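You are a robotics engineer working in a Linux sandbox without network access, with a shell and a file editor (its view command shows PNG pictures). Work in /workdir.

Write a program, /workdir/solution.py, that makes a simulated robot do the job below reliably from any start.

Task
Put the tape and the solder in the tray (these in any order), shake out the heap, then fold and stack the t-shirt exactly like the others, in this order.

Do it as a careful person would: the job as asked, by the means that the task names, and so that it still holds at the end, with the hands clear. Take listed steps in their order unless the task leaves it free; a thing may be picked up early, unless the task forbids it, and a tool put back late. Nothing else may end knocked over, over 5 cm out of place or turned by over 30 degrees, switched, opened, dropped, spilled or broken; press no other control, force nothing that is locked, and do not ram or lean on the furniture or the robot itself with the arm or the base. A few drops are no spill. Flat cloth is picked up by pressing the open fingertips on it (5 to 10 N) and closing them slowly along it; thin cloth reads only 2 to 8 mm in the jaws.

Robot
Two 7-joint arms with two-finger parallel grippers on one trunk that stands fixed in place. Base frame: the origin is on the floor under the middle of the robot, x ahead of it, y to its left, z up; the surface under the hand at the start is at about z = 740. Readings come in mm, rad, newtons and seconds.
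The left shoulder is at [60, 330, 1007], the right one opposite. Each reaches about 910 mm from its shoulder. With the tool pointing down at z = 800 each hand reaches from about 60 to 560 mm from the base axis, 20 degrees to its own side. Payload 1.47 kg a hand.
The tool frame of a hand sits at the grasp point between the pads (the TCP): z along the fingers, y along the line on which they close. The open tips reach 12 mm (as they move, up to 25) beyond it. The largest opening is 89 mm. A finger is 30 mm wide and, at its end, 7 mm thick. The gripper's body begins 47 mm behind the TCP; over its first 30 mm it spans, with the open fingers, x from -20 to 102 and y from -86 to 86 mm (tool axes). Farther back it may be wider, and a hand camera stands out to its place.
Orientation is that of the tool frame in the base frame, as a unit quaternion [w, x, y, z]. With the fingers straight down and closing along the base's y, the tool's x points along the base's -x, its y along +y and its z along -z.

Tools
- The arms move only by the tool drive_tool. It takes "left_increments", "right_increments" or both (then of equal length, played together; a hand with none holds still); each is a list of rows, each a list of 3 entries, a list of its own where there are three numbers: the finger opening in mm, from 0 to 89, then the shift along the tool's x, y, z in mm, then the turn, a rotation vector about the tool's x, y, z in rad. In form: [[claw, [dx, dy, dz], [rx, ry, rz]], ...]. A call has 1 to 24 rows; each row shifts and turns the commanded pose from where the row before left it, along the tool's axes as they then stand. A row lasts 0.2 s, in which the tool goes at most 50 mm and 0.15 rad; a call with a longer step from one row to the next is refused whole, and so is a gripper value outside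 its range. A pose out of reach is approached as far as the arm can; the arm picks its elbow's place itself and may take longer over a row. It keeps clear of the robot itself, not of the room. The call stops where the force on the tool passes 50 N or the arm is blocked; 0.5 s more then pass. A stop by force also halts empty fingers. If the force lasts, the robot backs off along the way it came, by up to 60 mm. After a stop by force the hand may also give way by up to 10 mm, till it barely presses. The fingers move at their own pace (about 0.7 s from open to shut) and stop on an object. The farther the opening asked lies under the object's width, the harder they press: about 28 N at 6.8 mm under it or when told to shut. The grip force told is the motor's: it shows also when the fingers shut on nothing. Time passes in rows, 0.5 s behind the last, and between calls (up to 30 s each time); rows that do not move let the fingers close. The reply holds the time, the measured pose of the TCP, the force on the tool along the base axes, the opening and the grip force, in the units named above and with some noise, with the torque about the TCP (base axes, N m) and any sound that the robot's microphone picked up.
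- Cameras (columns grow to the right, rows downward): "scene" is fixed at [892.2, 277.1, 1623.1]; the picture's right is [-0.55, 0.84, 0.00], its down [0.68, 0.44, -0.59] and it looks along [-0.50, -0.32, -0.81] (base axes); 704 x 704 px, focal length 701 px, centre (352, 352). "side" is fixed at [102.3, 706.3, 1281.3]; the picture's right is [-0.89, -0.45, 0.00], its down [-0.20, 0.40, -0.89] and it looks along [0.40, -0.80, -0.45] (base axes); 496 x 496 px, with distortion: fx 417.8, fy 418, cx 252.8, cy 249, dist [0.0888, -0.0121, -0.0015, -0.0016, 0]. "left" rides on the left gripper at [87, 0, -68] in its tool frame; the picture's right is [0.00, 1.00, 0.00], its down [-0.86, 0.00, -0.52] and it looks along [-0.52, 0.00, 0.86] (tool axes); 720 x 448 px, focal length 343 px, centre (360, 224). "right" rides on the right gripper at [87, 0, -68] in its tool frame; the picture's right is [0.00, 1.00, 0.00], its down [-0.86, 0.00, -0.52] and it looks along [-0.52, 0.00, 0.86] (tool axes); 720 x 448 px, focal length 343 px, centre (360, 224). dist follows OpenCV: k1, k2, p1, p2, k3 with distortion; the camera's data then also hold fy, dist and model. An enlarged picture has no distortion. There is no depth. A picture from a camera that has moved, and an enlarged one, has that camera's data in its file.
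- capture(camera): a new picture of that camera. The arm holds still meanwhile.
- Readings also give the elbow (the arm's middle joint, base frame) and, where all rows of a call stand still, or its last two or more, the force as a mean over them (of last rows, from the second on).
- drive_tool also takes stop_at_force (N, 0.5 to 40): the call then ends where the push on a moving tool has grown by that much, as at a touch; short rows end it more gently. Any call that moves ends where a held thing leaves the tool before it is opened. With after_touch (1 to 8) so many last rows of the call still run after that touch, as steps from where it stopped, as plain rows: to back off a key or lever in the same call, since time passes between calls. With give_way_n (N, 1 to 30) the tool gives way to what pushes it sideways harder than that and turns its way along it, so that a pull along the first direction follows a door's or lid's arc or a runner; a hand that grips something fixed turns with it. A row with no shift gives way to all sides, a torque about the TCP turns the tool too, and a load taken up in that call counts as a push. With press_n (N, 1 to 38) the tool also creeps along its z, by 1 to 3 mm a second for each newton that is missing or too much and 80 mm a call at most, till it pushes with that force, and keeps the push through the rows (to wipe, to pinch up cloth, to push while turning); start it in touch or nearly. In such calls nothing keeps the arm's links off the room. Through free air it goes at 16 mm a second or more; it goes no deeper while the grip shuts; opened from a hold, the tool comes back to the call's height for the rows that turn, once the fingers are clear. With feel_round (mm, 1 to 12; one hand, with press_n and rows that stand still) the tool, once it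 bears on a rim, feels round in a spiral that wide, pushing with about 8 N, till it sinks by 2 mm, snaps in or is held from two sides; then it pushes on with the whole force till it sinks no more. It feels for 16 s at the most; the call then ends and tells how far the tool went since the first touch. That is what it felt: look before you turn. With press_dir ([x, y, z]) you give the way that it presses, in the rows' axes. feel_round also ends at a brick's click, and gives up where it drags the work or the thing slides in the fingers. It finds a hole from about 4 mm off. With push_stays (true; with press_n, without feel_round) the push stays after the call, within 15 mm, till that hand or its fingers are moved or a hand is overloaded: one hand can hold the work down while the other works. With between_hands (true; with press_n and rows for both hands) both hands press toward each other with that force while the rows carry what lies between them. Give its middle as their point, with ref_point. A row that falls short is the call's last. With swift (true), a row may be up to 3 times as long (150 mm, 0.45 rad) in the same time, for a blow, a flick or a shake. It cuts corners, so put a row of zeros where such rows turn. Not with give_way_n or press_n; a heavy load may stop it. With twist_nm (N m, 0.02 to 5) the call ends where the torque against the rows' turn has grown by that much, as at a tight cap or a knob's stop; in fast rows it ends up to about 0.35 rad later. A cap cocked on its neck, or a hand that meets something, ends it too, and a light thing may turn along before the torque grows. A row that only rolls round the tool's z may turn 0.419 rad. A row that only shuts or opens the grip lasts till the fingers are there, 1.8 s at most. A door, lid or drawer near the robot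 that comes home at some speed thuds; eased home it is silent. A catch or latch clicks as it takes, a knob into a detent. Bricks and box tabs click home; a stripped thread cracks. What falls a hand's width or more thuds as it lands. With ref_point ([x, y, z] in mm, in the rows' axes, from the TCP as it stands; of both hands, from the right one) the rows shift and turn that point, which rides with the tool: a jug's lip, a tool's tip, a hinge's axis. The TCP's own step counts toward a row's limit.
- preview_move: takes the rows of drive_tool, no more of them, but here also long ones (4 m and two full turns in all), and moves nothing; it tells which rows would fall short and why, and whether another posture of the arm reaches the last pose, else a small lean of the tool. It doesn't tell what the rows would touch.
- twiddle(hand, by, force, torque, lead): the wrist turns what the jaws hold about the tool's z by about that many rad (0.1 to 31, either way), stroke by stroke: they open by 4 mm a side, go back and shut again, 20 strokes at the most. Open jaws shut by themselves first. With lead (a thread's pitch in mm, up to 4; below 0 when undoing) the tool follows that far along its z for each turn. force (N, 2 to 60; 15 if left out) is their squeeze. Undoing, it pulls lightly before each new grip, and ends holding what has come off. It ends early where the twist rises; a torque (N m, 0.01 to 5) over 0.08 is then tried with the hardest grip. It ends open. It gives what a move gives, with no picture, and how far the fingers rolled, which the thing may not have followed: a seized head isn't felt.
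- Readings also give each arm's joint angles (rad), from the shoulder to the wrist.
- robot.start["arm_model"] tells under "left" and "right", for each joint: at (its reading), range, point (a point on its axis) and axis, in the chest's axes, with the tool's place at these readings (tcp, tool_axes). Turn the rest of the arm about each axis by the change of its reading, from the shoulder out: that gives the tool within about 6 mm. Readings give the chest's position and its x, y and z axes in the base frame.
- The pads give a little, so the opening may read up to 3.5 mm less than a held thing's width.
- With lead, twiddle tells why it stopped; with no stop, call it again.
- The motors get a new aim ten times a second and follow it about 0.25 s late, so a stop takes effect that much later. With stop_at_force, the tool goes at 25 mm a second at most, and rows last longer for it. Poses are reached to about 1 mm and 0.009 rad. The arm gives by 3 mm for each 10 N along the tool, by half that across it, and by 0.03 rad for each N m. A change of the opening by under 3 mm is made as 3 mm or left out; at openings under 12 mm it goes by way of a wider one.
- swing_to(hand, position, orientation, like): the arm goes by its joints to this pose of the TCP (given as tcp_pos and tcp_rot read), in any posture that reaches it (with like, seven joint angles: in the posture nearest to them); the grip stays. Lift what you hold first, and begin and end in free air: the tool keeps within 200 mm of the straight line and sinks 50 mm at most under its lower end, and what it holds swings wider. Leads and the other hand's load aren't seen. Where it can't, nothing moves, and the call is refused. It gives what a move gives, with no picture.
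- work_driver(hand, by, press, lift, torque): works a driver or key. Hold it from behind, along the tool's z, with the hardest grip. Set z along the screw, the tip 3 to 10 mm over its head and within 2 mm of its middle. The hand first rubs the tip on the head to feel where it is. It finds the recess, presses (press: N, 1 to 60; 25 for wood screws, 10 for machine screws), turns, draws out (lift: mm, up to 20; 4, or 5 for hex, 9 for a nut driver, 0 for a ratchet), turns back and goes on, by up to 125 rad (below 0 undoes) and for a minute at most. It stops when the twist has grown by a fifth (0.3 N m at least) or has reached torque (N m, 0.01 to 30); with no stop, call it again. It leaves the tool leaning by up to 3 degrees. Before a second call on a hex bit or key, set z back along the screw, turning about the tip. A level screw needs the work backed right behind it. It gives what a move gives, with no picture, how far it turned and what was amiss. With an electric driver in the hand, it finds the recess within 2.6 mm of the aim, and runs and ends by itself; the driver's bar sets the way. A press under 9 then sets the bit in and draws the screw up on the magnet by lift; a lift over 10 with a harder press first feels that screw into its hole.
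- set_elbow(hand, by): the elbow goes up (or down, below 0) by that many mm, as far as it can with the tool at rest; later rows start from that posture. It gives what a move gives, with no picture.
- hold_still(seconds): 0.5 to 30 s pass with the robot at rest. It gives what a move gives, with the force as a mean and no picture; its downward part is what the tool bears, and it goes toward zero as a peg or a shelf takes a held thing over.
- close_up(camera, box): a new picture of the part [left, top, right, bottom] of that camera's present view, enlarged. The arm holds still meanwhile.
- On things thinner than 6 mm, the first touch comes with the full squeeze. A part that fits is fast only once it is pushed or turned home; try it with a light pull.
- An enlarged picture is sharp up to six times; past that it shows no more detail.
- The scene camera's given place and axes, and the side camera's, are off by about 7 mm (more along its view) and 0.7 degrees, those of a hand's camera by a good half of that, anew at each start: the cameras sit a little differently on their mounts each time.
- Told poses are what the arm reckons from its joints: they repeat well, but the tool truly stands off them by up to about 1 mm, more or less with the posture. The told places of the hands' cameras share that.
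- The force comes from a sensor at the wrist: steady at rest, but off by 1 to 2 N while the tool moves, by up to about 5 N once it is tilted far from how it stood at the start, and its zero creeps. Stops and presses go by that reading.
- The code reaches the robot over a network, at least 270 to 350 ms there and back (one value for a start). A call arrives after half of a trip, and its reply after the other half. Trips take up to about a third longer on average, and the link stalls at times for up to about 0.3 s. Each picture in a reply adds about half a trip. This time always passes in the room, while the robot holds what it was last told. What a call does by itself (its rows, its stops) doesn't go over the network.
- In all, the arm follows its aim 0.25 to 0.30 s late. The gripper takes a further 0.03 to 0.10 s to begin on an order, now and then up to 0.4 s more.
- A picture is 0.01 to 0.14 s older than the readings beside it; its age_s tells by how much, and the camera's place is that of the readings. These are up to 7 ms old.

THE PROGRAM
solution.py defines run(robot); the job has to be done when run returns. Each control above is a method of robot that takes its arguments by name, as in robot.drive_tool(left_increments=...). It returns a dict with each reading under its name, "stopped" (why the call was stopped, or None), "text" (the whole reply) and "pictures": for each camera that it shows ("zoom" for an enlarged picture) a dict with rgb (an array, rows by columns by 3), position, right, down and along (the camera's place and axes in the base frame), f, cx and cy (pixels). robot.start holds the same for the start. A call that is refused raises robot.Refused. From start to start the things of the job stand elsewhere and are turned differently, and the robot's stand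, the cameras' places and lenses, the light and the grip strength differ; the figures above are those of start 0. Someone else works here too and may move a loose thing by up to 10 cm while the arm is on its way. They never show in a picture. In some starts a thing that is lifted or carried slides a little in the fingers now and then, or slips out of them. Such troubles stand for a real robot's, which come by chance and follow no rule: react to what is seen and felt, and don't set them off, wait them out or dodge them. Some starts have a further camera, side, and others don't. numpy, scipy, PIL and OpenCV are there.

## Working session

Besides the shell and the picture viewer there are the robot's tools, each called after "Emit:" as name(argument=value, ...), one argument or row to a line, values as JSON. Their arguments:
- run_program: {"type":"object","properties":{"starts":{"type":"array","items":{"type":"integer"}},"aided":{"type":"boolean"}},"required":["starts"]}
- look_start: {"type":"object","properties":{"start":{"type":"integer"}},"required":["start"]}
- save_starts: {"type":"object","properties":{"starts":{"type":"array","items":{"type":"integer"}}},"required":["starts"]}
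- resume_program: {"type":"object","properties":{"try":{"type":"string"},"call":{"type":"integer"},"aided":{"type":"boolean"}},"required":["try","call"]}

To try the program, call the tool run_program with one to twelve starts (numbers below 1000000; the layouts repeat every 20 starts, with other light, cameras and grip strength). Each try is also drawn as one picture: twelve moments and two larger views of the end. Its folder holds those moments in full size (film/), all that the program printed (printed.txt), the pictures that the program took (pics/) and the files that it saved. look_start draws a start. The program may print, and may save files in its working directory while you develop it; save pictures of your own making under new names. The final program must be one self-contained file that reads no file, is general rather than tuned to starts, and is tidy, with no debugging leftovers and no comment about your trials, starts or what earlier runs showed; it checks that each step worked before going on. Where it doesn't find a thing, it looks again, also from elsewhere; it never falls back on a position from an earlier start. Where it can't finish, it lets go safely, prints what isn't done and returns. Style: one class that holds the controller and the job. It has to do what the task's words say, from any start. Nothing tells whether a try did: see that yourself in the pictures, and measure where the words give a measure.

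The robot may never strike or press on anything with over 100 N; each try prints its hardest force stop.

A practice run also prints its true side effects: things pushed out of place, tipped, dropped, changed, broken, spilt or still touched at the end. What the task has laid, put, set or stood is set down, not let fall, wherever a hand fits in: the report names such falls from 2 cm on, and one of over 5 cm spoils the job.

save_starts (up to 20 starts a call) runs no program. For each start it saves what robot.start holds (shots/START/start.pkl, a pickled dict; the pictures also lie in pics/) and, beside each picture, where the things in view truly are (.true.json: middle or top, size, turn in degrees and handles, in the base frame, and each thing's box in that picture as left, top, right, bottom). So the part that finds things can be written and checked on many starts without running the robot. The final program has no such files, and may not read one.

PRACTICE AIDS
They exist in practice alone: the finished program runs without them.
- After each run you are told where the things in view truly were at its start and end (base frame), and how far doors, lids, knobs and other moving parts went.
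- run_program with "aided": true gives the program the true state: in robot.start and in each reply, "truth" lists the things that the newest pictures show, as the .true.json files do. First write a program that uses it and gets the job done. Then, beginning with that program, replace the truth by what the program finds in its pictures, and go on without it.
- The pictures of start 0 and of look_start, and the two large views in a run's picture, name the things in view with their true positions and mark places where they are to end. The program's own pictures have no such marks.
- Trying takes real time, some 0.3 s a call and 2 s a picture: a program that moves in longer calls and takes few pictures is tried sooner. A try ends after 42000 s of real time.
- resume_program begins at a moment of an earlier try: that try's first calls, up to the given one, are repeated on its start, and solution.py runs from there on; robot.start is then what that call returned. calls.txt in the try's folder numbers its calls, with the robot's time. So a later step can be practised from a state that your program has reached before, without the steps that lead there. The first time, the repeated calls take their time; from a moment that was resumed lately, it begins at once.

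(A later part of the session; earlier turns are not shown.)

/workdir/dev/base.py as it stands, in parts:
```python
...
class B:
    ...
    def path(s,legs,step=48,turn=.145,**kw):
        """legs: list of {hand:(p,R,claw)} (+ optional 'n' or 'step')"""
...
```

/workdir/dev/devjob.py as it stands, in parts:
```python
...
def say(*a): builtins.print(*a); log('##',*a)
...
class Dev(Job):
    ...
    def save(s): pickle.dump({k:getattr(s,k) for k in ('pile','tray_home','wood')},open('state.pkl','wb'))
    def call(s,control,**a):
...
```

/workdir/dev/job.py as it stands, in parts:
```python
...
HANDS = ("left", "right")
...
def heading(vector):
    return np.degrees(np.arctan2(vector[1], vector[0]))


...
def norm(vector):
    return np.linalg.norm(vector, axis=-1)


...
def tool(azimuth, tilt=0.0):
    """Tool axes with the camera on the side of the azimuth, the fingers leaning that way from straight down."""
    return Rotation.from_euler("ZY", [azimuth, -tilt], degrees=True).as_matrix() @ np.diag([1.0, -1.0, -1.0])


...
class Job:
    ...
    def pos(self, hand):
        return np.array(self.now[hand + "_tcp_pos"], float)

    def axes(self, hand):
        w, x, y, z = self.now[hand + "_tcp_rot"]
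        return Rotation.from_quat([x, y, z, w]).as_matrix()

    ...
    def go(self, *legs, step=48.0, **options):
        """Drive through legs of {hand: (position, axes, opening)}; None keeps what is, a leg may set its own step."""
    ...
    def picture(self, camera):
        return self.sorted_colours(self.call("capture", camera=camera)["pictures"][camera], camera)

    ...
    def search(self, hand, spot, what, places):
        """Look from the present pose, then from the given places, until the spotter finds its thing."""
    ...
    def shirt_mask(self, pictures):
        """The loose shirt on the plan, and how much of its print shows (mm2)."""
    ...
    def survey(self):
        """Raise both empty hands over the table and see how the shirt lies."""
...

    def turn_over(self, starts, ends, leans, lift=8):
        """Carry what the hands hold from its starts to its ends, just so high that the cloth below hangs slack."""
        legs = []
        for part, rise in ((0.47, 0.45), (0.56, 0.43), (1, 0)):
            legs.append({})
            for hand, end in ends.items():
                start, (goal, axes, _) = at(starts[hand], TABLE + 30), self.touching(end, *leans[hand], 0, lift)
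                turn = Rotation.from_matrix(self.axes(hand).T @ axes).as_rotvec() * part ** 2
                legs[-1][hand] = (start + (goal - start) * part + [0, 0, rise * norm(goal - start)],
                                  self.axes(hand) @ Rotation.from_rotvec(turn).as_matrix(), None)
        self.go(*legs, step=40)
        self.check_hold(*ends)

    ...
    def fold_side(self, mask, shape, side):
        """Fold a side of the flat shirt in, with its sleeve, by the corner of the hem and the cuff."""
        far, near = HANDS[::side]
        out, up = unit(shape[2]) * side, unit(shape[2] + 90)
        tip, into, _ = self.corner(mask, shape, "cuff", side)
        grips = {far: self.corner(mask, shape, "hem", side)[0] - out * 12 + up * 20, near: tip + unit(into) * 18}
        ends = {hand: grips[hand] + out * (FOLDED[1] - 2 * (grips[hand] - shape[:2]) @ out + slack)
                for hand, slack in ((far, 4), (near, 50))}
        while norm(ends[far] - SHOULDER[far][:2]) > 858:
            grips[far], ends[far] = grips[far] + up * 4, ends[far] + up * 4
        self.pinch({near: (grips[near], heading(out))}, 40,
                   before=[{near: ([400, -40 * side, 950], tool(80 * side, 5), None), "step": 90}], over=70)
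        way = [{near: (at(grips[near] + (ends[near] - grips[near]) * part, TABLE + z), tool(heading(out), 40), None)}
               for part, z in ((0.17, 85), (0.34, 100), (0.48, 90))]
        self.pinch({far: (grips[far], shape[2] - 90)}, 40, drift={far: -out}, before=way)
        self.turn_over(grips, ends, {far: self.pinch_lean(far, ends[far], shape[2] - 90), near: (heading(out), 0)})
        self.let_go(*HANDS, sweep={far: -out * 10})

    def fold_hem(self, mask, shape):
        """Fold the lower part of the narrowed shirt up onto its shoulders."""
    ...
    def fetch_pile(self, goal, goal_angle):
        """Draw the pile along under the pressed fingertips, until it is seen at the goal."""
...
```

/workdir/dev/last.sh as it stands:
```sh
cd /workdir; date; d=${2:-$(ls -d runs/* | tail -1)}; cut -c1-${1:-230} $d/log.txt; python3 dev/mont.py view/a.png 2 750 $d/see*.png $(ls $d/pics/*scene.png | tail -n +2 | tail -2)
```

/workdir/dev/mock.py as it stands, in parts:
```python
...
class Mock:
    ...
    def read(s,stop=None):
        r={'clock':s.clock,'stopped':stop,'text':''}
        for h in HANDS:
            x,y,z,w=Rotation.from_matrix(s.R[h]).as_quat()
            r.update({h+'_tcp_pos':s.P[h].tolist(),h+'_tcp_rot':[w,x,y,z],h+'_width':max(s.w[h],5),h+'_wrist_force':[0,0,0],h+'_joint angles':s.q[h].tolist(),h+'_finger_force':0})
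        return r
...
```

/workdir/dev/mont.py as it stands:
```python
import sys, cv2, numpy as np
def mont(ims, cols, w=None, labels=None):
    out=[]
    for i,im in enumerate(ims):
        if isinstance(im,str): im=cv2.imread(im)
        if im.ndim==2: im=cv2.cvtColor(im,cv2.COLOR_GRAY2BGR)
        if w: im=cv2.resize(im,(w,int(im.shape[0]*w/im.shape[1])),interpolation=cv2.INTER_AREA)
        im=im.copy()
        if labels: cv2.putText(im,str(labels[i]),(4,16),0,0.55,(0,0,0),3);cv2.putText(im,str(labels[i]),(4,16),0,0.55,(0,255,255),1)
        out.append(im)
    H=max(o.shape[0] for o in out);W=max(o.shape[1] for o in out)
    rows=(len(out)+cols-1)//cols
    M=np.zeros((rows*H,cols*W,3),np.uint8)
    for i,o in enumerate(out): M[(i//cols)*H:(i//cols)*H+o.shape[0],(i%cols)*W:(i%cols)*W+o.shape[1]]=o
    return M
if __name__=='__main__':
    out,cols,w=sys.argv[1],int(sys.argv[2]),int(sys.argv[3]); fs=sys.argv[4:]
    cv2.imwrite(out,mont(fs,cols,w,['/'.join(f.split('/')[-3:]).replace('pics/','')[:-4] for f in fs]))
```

View /workdir/view/a.png

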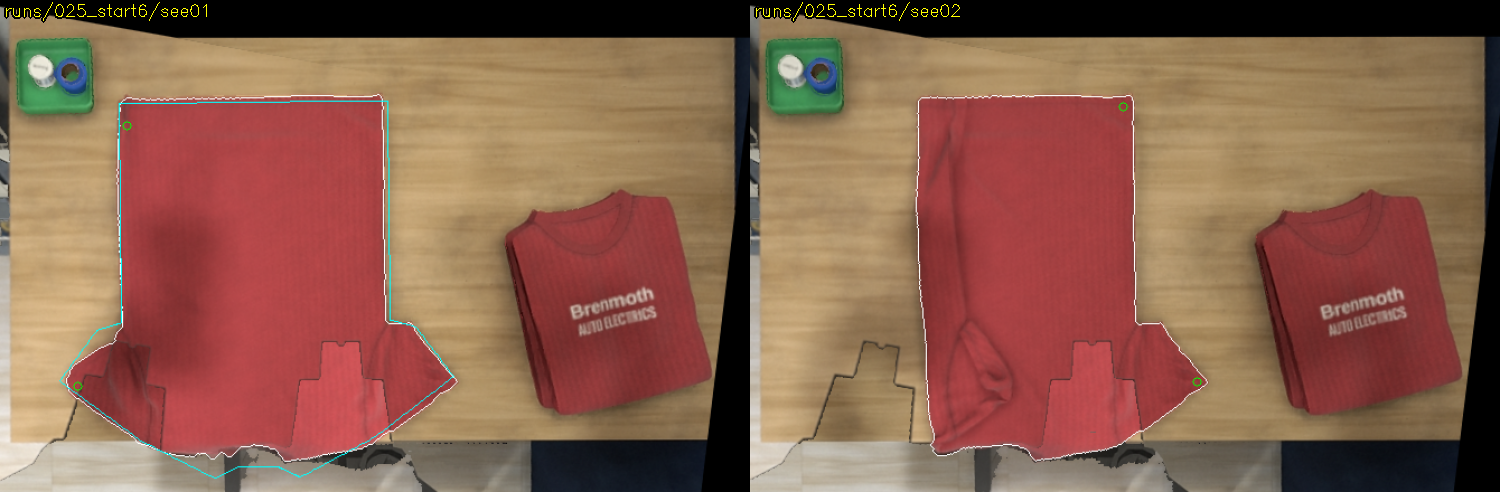

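```bash
cat > /workdir/solution.py <<'E'
import sys,re; sys.path.insert(0,'/workdir/dev')
from devjob import *
def run(robot):
    j=Dev(robot,'013_start6')
    def probe(near,side):
        for tilt,az in ((20,90),(35,90),(50,90),(35,120),(50,120)):
            out=[]
            for y in (210,175,140):
                P,A=j.pos(near),j.axes(near); G=tool(az*side,tilt); p=np.array([395,y*side,815])
                rows=[[0,(A.T@(p-P)).tolist(),Rotation.from_matrix(A.T@G).as_rotvec().tolist()]]+[[0,(G.T@[0,0,15]).tolist(),[0,0,0]]]*14
                t=robot.preview_move(**{near+'_increments':rows})['text']
                m=re.search(r'row (\d+)',t); out.append((800+15*int(m.group(1))-15, 'arm' if 'other arm' in t else t[:80]) if m and 'short' in t else 'ok')
            say(near,tilt,az,out)
    for side in (-1,1):
        far,near=HANDS[::side]
        j.survey()
        j.go({near:([400,-40*side,950],tool(80*side,5),None)},{near:([395,130*side,830],tool(90*side,40),None)})
        j.go({far:([870,175*side,830],tool(0,35),None)}); say(j.now[far+'_elbow'])
        probe(near,side)
        j.call('set_elbow',hand=far,by=100); say(j.now[far+'_elbow'])
        probe(near,side)
E
```

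```text
(no output)
```

Emit:
resume_program(
  try="022_start6",
  call=84,
)

```text
start 6: the program ran to its end; ended at 244 s after 72 calls; force stops 0; side effects: odds tray was pushed out of place; picture: runs/026_start6/film.png
truly, at the start (base frame, mm): tape middle [348.0, -52.0, 749.0], turned -59.0 degrees; tray top [418.0, 139.0, 744.0], turned -67.0 degrees; solder middle [367.0, -414.0, 752.0], turned 96.0 degrees; red t-shirt middle [646.0, -219.0, 779.0], its own corners (two of the hem, then the upper outer ends) [[518.0, -214.0, 742.0], [658.0, -184.0, 741.0], [543.0, -326.0, 742.0], [561.0, -151.0, 741.0]], the middle of its top edge [781.0, -251.0, 744.0], 13% lying open; tray middle [418.0, 139.0, 753.0], turned -67.0 degrees
truly, at the end (base frame, mm): tape middle [938.0, 262.0, 753.0], turned -79.0 degrees; tray top [937.0, 293.0, 744.0], turned -88.0 degrees; solder middle [945.0, 315.0, 756.0], turned 75.0 degrees; red t-shirt middle [544.0, -59.0, 743.0], its own corners (two of the hem, then the upper outer ends) [[905.0, 183.0, 742.0], [903.0, -282.0, 755.0], [377.0, -401.0, 746.0], [377.0, 271.0, 748.0]], the middle of its top edge [270.0, -64.0, 701.0], 94% lying open; tray middle [937.0, 293.0, 753.0], turned -88.0 degrees
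[332.1, -236.0, 1082.1]
left 20 90 [(815, 'arm'), (905, 'arm'), (920, 'arm')]
left 35 90 [(920, 'arm'), (920, 'arm'), (920, 'arm')]
left 50 90 [(905, 'arm'), (905, 'arm'), (965, 'arm')]
left 35 120 [(890, 'arm'), (905, 'arm'), (920, 'arm')]
left 50 120 [(905, 'arm'), (905, 'arm'), (965, 'arm')]
[335.0, -250.1, 1087.1]
left 20 90 [(890, 'arm'), (935, 'arm'), (935, 'arm')]
left 35 90 [(920, 'arm'), (920, 'arm'), (950, 'arm')]
left 50 90 [(920, 'arm'), (935, 'arm'), 'ok']
left 35 120 [(905, 'arm'), (905, 'arm'), 'ok']
left 50 120 [(920, 'arm'), (935, 'arm'), 'ok']
[322.2, 196.0, 1050.0]
right 20 90 [(800, 'arm'), (800, 'arm'), (815, 'arm')]
right 35 90 [(815, 'arm'), (860, 'arm'), (875, 'arm')]
right 50 90 [(890, 'arm'), (875, 'arm'), (860, 'arm')]
right 35 120 [(800, 'arm'), (830, 'arm'), (860, 'arm')]
right 50 120 [(860, 'arm'), (875, 'arm'), (860, 'arm')]
[334.9, 247.0, 1086.1]
right 20 90 [(890, 'arm'), (935, 'arm'), (935, 'arm')]
right 35 90 [(920, 'arm'), (920, 'arm'), (935, 'arm')]
right 50 90 [(920, 'arm'), (935, 'arm'), 'ok']
right 35 120 [(905, 'arm'), (905, 'arm'), 'ok']
right 50 120 [(920, 'arm'), (935, 'arm'), 'ok']
```

```bash
cd /workdir; python3 - <<'E'
s=open('dev/job.py').read()
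s=s.replace("def turn_over(self, starts, ends, leans, lift=8):","def turn_over(self, starts, ends, leans, lift=8, most=300):")
s=s.replace("[0, 0, rise * norm(goal - start)]","[0, 0, min(most, rise * norm(goal - start))]")
s=s.replace("near: (heading(out), 0)})\n","near: (heading(out), 0)},\n                       most=105)\n")
s=s.replace('''40, drift={far: -out}, before=way)
''','''40, -1.5, {far: -out}, way)
        self.call("set_elbow", hand=far, by=100)
''')
s=s.replace("((0.17, 85), (0.34, 100), (0.48, 90))","((0.17, 85), (0.34, 100), (0.5, 85))").replace("((0.47, 0.45), (0.56, 0.43), (1, 0))","((0.5, 0.46), (0.66, 0.34), (1, 0))")
s=s.replace("((far, 4), (near, 50))","((far, 0), (near, 58))")
open('dev/job.py','w').write(s)
E
sed -n 89,93p runs/025_start6/calls.txt
cat > /workdir/solution.py <<'E'
import sys; sys.path.insert(0,'/workdir/dev')
from devjob import *
def run(robot):
    j=Dev(robot,'013_start6')
    try:
        m,L=j.shirt_mask([j.picture(h) for h in HANDS]); sh=np.array([554.4,-52.4,90.8,0,900])
        j.fold_side(m,sh,-1)
        m,L=j.survey()
        j.fold_hem(m,sh)
        m,L=j.survey(); j.picture('scene')
        j.fetch_pile(np.array([480,-390]),8); j.save()
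    except Trouble as t:
        say('TROUBLE',t); j.picture('scene')
E
```

```text
89 208.4 s drive_tool
90 210.9 s drive_tool
91 214.0 s drive_tool
92 214.3 s capture
93 214.9 s capture
```

Emit:
resume_program(
  try="025_start6",
  call=91,
  aided=true,
)

```text
start 6: the program ran to its end; ended at 290 s after 38 calls; force stops 0; side effects: shirt pile was pushed out of place; odds tray was pushed out of place; picture: runs/027_start6/film.png
truly, at the start (base frame, mm): tape middle [348.0, -52.0, 749.0], turned -59.0 degrees; tray top [418.0, 139.0, 744.0], turned -67.0 degrees; solder middle [367.0, -414.0, 752.0], turned 96.0 degrees; red t-shirt middle [646.0, -219.0, 779.0], its own corners (two of the hem, then the upper outer ends) [[518.0, -214.0, 742.0], [658.0, -184.0, 741.0], [543.0, -326.0, 742.0], [561.0, -151.0, 741.0]], the middle of its top edge [781.0, -251.0, 744.0], 13% lying open; tray middle [418.0, 139.0, 753.0], turned -67.0 degrees
truly, at the end (base frame, mm): tape middle [938.0, 262.0, 753.0], turned -79.0 degrees; tray top [937.0, 293.0, 744.0], turned -88.0 degrees; solder middle [945.0, 315.0, 756.0], turned 75.0 degrees; red t-shirt middle [420.0, -49.0, 753.0], its own corners (two of the hem, then the upper outer ends) [[377.0, 23.0, 792.0], [327.0, -105.0, 785.0], [359.0, -40.0, 762.0], [362.0, -12.0, 754.0]], the middle of its top edge [273.0, -64.0, 693.0], 27% lying open; folded red t-shirt middle [485.0, -401.0, 769.0], turned -82.0 degrees
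```

```bash
cd /workdir; bash dev/last.sh 180 | grep -v "capture\|survey"; python3 dev/mont.py view/a.png 2 750 $(ls -d runs/* | tail -1)/see0[2-9].png $(ls $(ls -d runs/* | tail -1)/pics/*right.png | tail -1)
```

```text
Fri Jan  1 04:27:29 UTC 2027
     {'top_z': 769.0, 'own_corners': [[901, 34, 751], [903, -282, 754], [377, -401, 746], [383, -29, 762]], 'lies_open': 0.74, 'neck': [274, -65, 702]}
   mask 1 area 257388 letters 20.0
   pinch {'left': ([398, -400], -89, [-90, 35])} (40,)
3 pinch/pinch 14 r18(+16) c219.4  l[399,-396,770] w4.4 F[1,0,3] q[0.9,1.2,0.4,1.1,0.1,0.4,-0.7] 
   pinch {'right': ([890, -266], 1, [-1, 35])} (40,)
4 pinch/pinch 19 r84(+66) c225.5  l[393,-225,825] w4.4 F[0,0,0] q[0.3,0.7,0.7,2.0,0.2,0.0,-1.0] | r[888,-245,771] w3.6 F[-1,0,3] q[0.3,1.3,-0.4,0.8,0.5,0.5,-0.0] 
5 run/fold_side 0 r103(+19) c226.9  r[888,-245,771] w3.6 F[0,0,3] q[0.2,1.3,-0.2,0.8,0.2,0.4,0.1] ['right hand out of reach, approached as far as the arm can: row 1']
6 fold_side/turn_over 9 r138(+35) c229.7  l[395,-50,776] w4.4 F[0,-2,4] q[0.6,0.4,0.3,2.1,-0.2,0.6,-0.6] | r[879,-112,775] w3.6 F[0,-1,1] q[0.4,1.3,-0.3,0.9,0.2,0.2,0.2] 
7 fold_side/let_go 4 r159(+21) c231.6  l[394,-49,876] w40.0 F[0,0,0] q[0.5,0.2,0.3,2.0,-0.1,0.9,-0.6] | r[844,-106,863] w39.6 F[0,0,0] q[0.5,1.0,-0.3,1.3,0.2,0.2,0.2] 
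     {'top_z': 782.0, 'own_corners': [[901, 34, 751], [897, -120, 760], [381, -44, 772], [376, -10, 756]], 'lies_open': 0.54, 'neck': [271, -62, 703]}
   mask 2 area 184080 letters 0.0
   pinch {'left': ([878, 84], 1, [3, 50]), 'right': ([896, -164], 1, [1, 45])} (44,)
12 pinch/pinch 13 r177(+12) c241.2  l[869,60,772] w5.6 F[0,1,4] q[0.3,1.4,0.1,0.7,-1.1,0.4,1.2] | r[889,-143,772] w4.8 F[0,-1,4] q[0.3,1.3,-0.2,0.8,-0.2,0.2,0.5] 
13 fold_hem/turn_over 18 r242(+65) c246.5  l[367,58,795] w5.6 F[0,0,0] q[0.4,0.1,0.4,2.6,-0.4,0.4,1.1] | r[384,-153,794] w4.8 F[1,0,0] q[0.7,-0.0,-0.2,2.7,-0.3,0.3,0.8] 
14 fold_hem/let_go 4 r262(+20) c248.3  l[358,58,899] w39.6 F[0,0,0] q[0.4,-0.2,0.4,2.5,-0.1,0.7,0.8] | r[374,-153,897] w39.6 F[0,0,0] q[0.7,-0.4,-0.2,2.7,-0.3,0.7,0.7] 
     {'top_z': 806.0, 'own_corners': [[377, 23, 792], [327, -105, 785], [359, -40, 762], [362, -12, 754]], 'lies_open': 0.27, 'neck': [273, -64, 693]}
   mask 3 area 88412 letters 0.0
19 find_pile/find_pile 9 r273(+2) c254.8  r[435,-621,1201] w0.0 F[1,0,0] q[0.6,-0.8,-0.9,1.9,-0.5,1.2,-0.1] 
   pile [535, -670] 13.4 [352, 277] [([537, -670, 769], None)]
21 run/fetch_pile 9 r276(+2) c258.0  r[534,-673,809] w88.8 F[0,0,0] q[1.7,-0.9,-2.1,1.7,-0.9,1.1,-0.3] 
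22 run/fetch_pile 4 r278(+2) c259.9 stopped in row 4 (right hand): the force on the tool changed by as much as was a r[536,-671,791] w88.8 F[0,0,0] q[1.7,-1.0,-2.1,1.7,-0.9,1.1,-0.
23 run/fetch_pile 12 r283(+6) c263.2  r[480,-391,787] w89.6 F[2,-4,9] q[1.7,-0.7,-1.8,2.3,-0.9,0.8,0.4] 
24 run/fetch_pile 2 r285(+2) c264.5  r[479,-391,844] w88.8 F[0,0,0] q[1.5,-0.6,-1.6,2.3,-0.8,0.9,0.3] 
25 find_pile/find_pile 8 r287(+2) c266.9  r[382,-341,1201] w0.0 F[0,0,0] q[0.8,-1.0,-0.3,2.2,-0.6,1.4,0.7] 
   pile [486, -434] 9.0 [352, 278] []
27 run/fetch_pile 9 r290(+2) c270.2  r[486,-436,810] w88.8 F[0,0,0] q[1.6,-0.7,-1.8,2.3,-0.9,0.9,0.2] 
28 run/fetch_pile 4 r292(+2) c272.2 stopped in row 4 (right hand): the force on the tool changed by as much as was a r[487,-435,790] w88.8 F[0,0,1] q[1.6,-0.7,-1.8,2.3,-1.0,0.9,0.3
29 run/fetch_pile 2 r294(+2) c273.5  r[481,-392,788] w89.2 F[1,-5,6] q[1.7,-0.7,-1.8,2.3,-1.0,0.9,0.4] 
30 run/fetch_pile 2 r296(+2) c274.8  r[479,-391,845] w88.8 F[0,0,0] q[1.5,-0.6,-1.6,2.3,-0.8,1.0,0.3] 
31 find_pile/find_pile 8 r298(+2) c277.3  r[379,-340,1200] w0.0 F[0,0,0] q[0.8,-1.0,-0.3,2.2,-0.7,1.5,0.7] 
   pile [483, -412] 8.8 [353, 277] [([485, -412, 769], None)]
33 run/fetch_pile 9 r301(+3) c281.2  r[483,-411,809] w88.8 F[0,0,0] q[1.6,-0.7,-1.8,2.3,-0.9,0.9,0.3] 
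34 run/fetch_pile 4 r303(+2) c283.2 stopped in row 4 (right hand): the force on the tool changed by as much as was a r[483,-413,791] w88.8 F[0,0,1] q[1.6,-0.7,-1.8,2.3,-1.0,0.9,0.3
35 run/fetch_pile 1 r305(+2) c284.2  r[481,-390,790] w88.8 F[1,-1,2] q[1.7,-0.7,-1.8,2.3,-1.0,0.9,0.4] 
36 run/fetch_pile 2 r307(+2) c285.7  r[480,-390,848] w88.8 F[0,0,0] q[1.5,-0.6,-1.6,2.3,-0.8,1.0,0.3] 
37 find_pile/find_pile 8 r310(+2) c289.0  r[381,-339,1199] w0.0 F[0,0,0] q[0.9,-1.0,-0.3,2.2,-0.7,1.5,0.7] 
   pile [483, -401] 7.5 [352, 277] [([485, -401, 769], None)]
```

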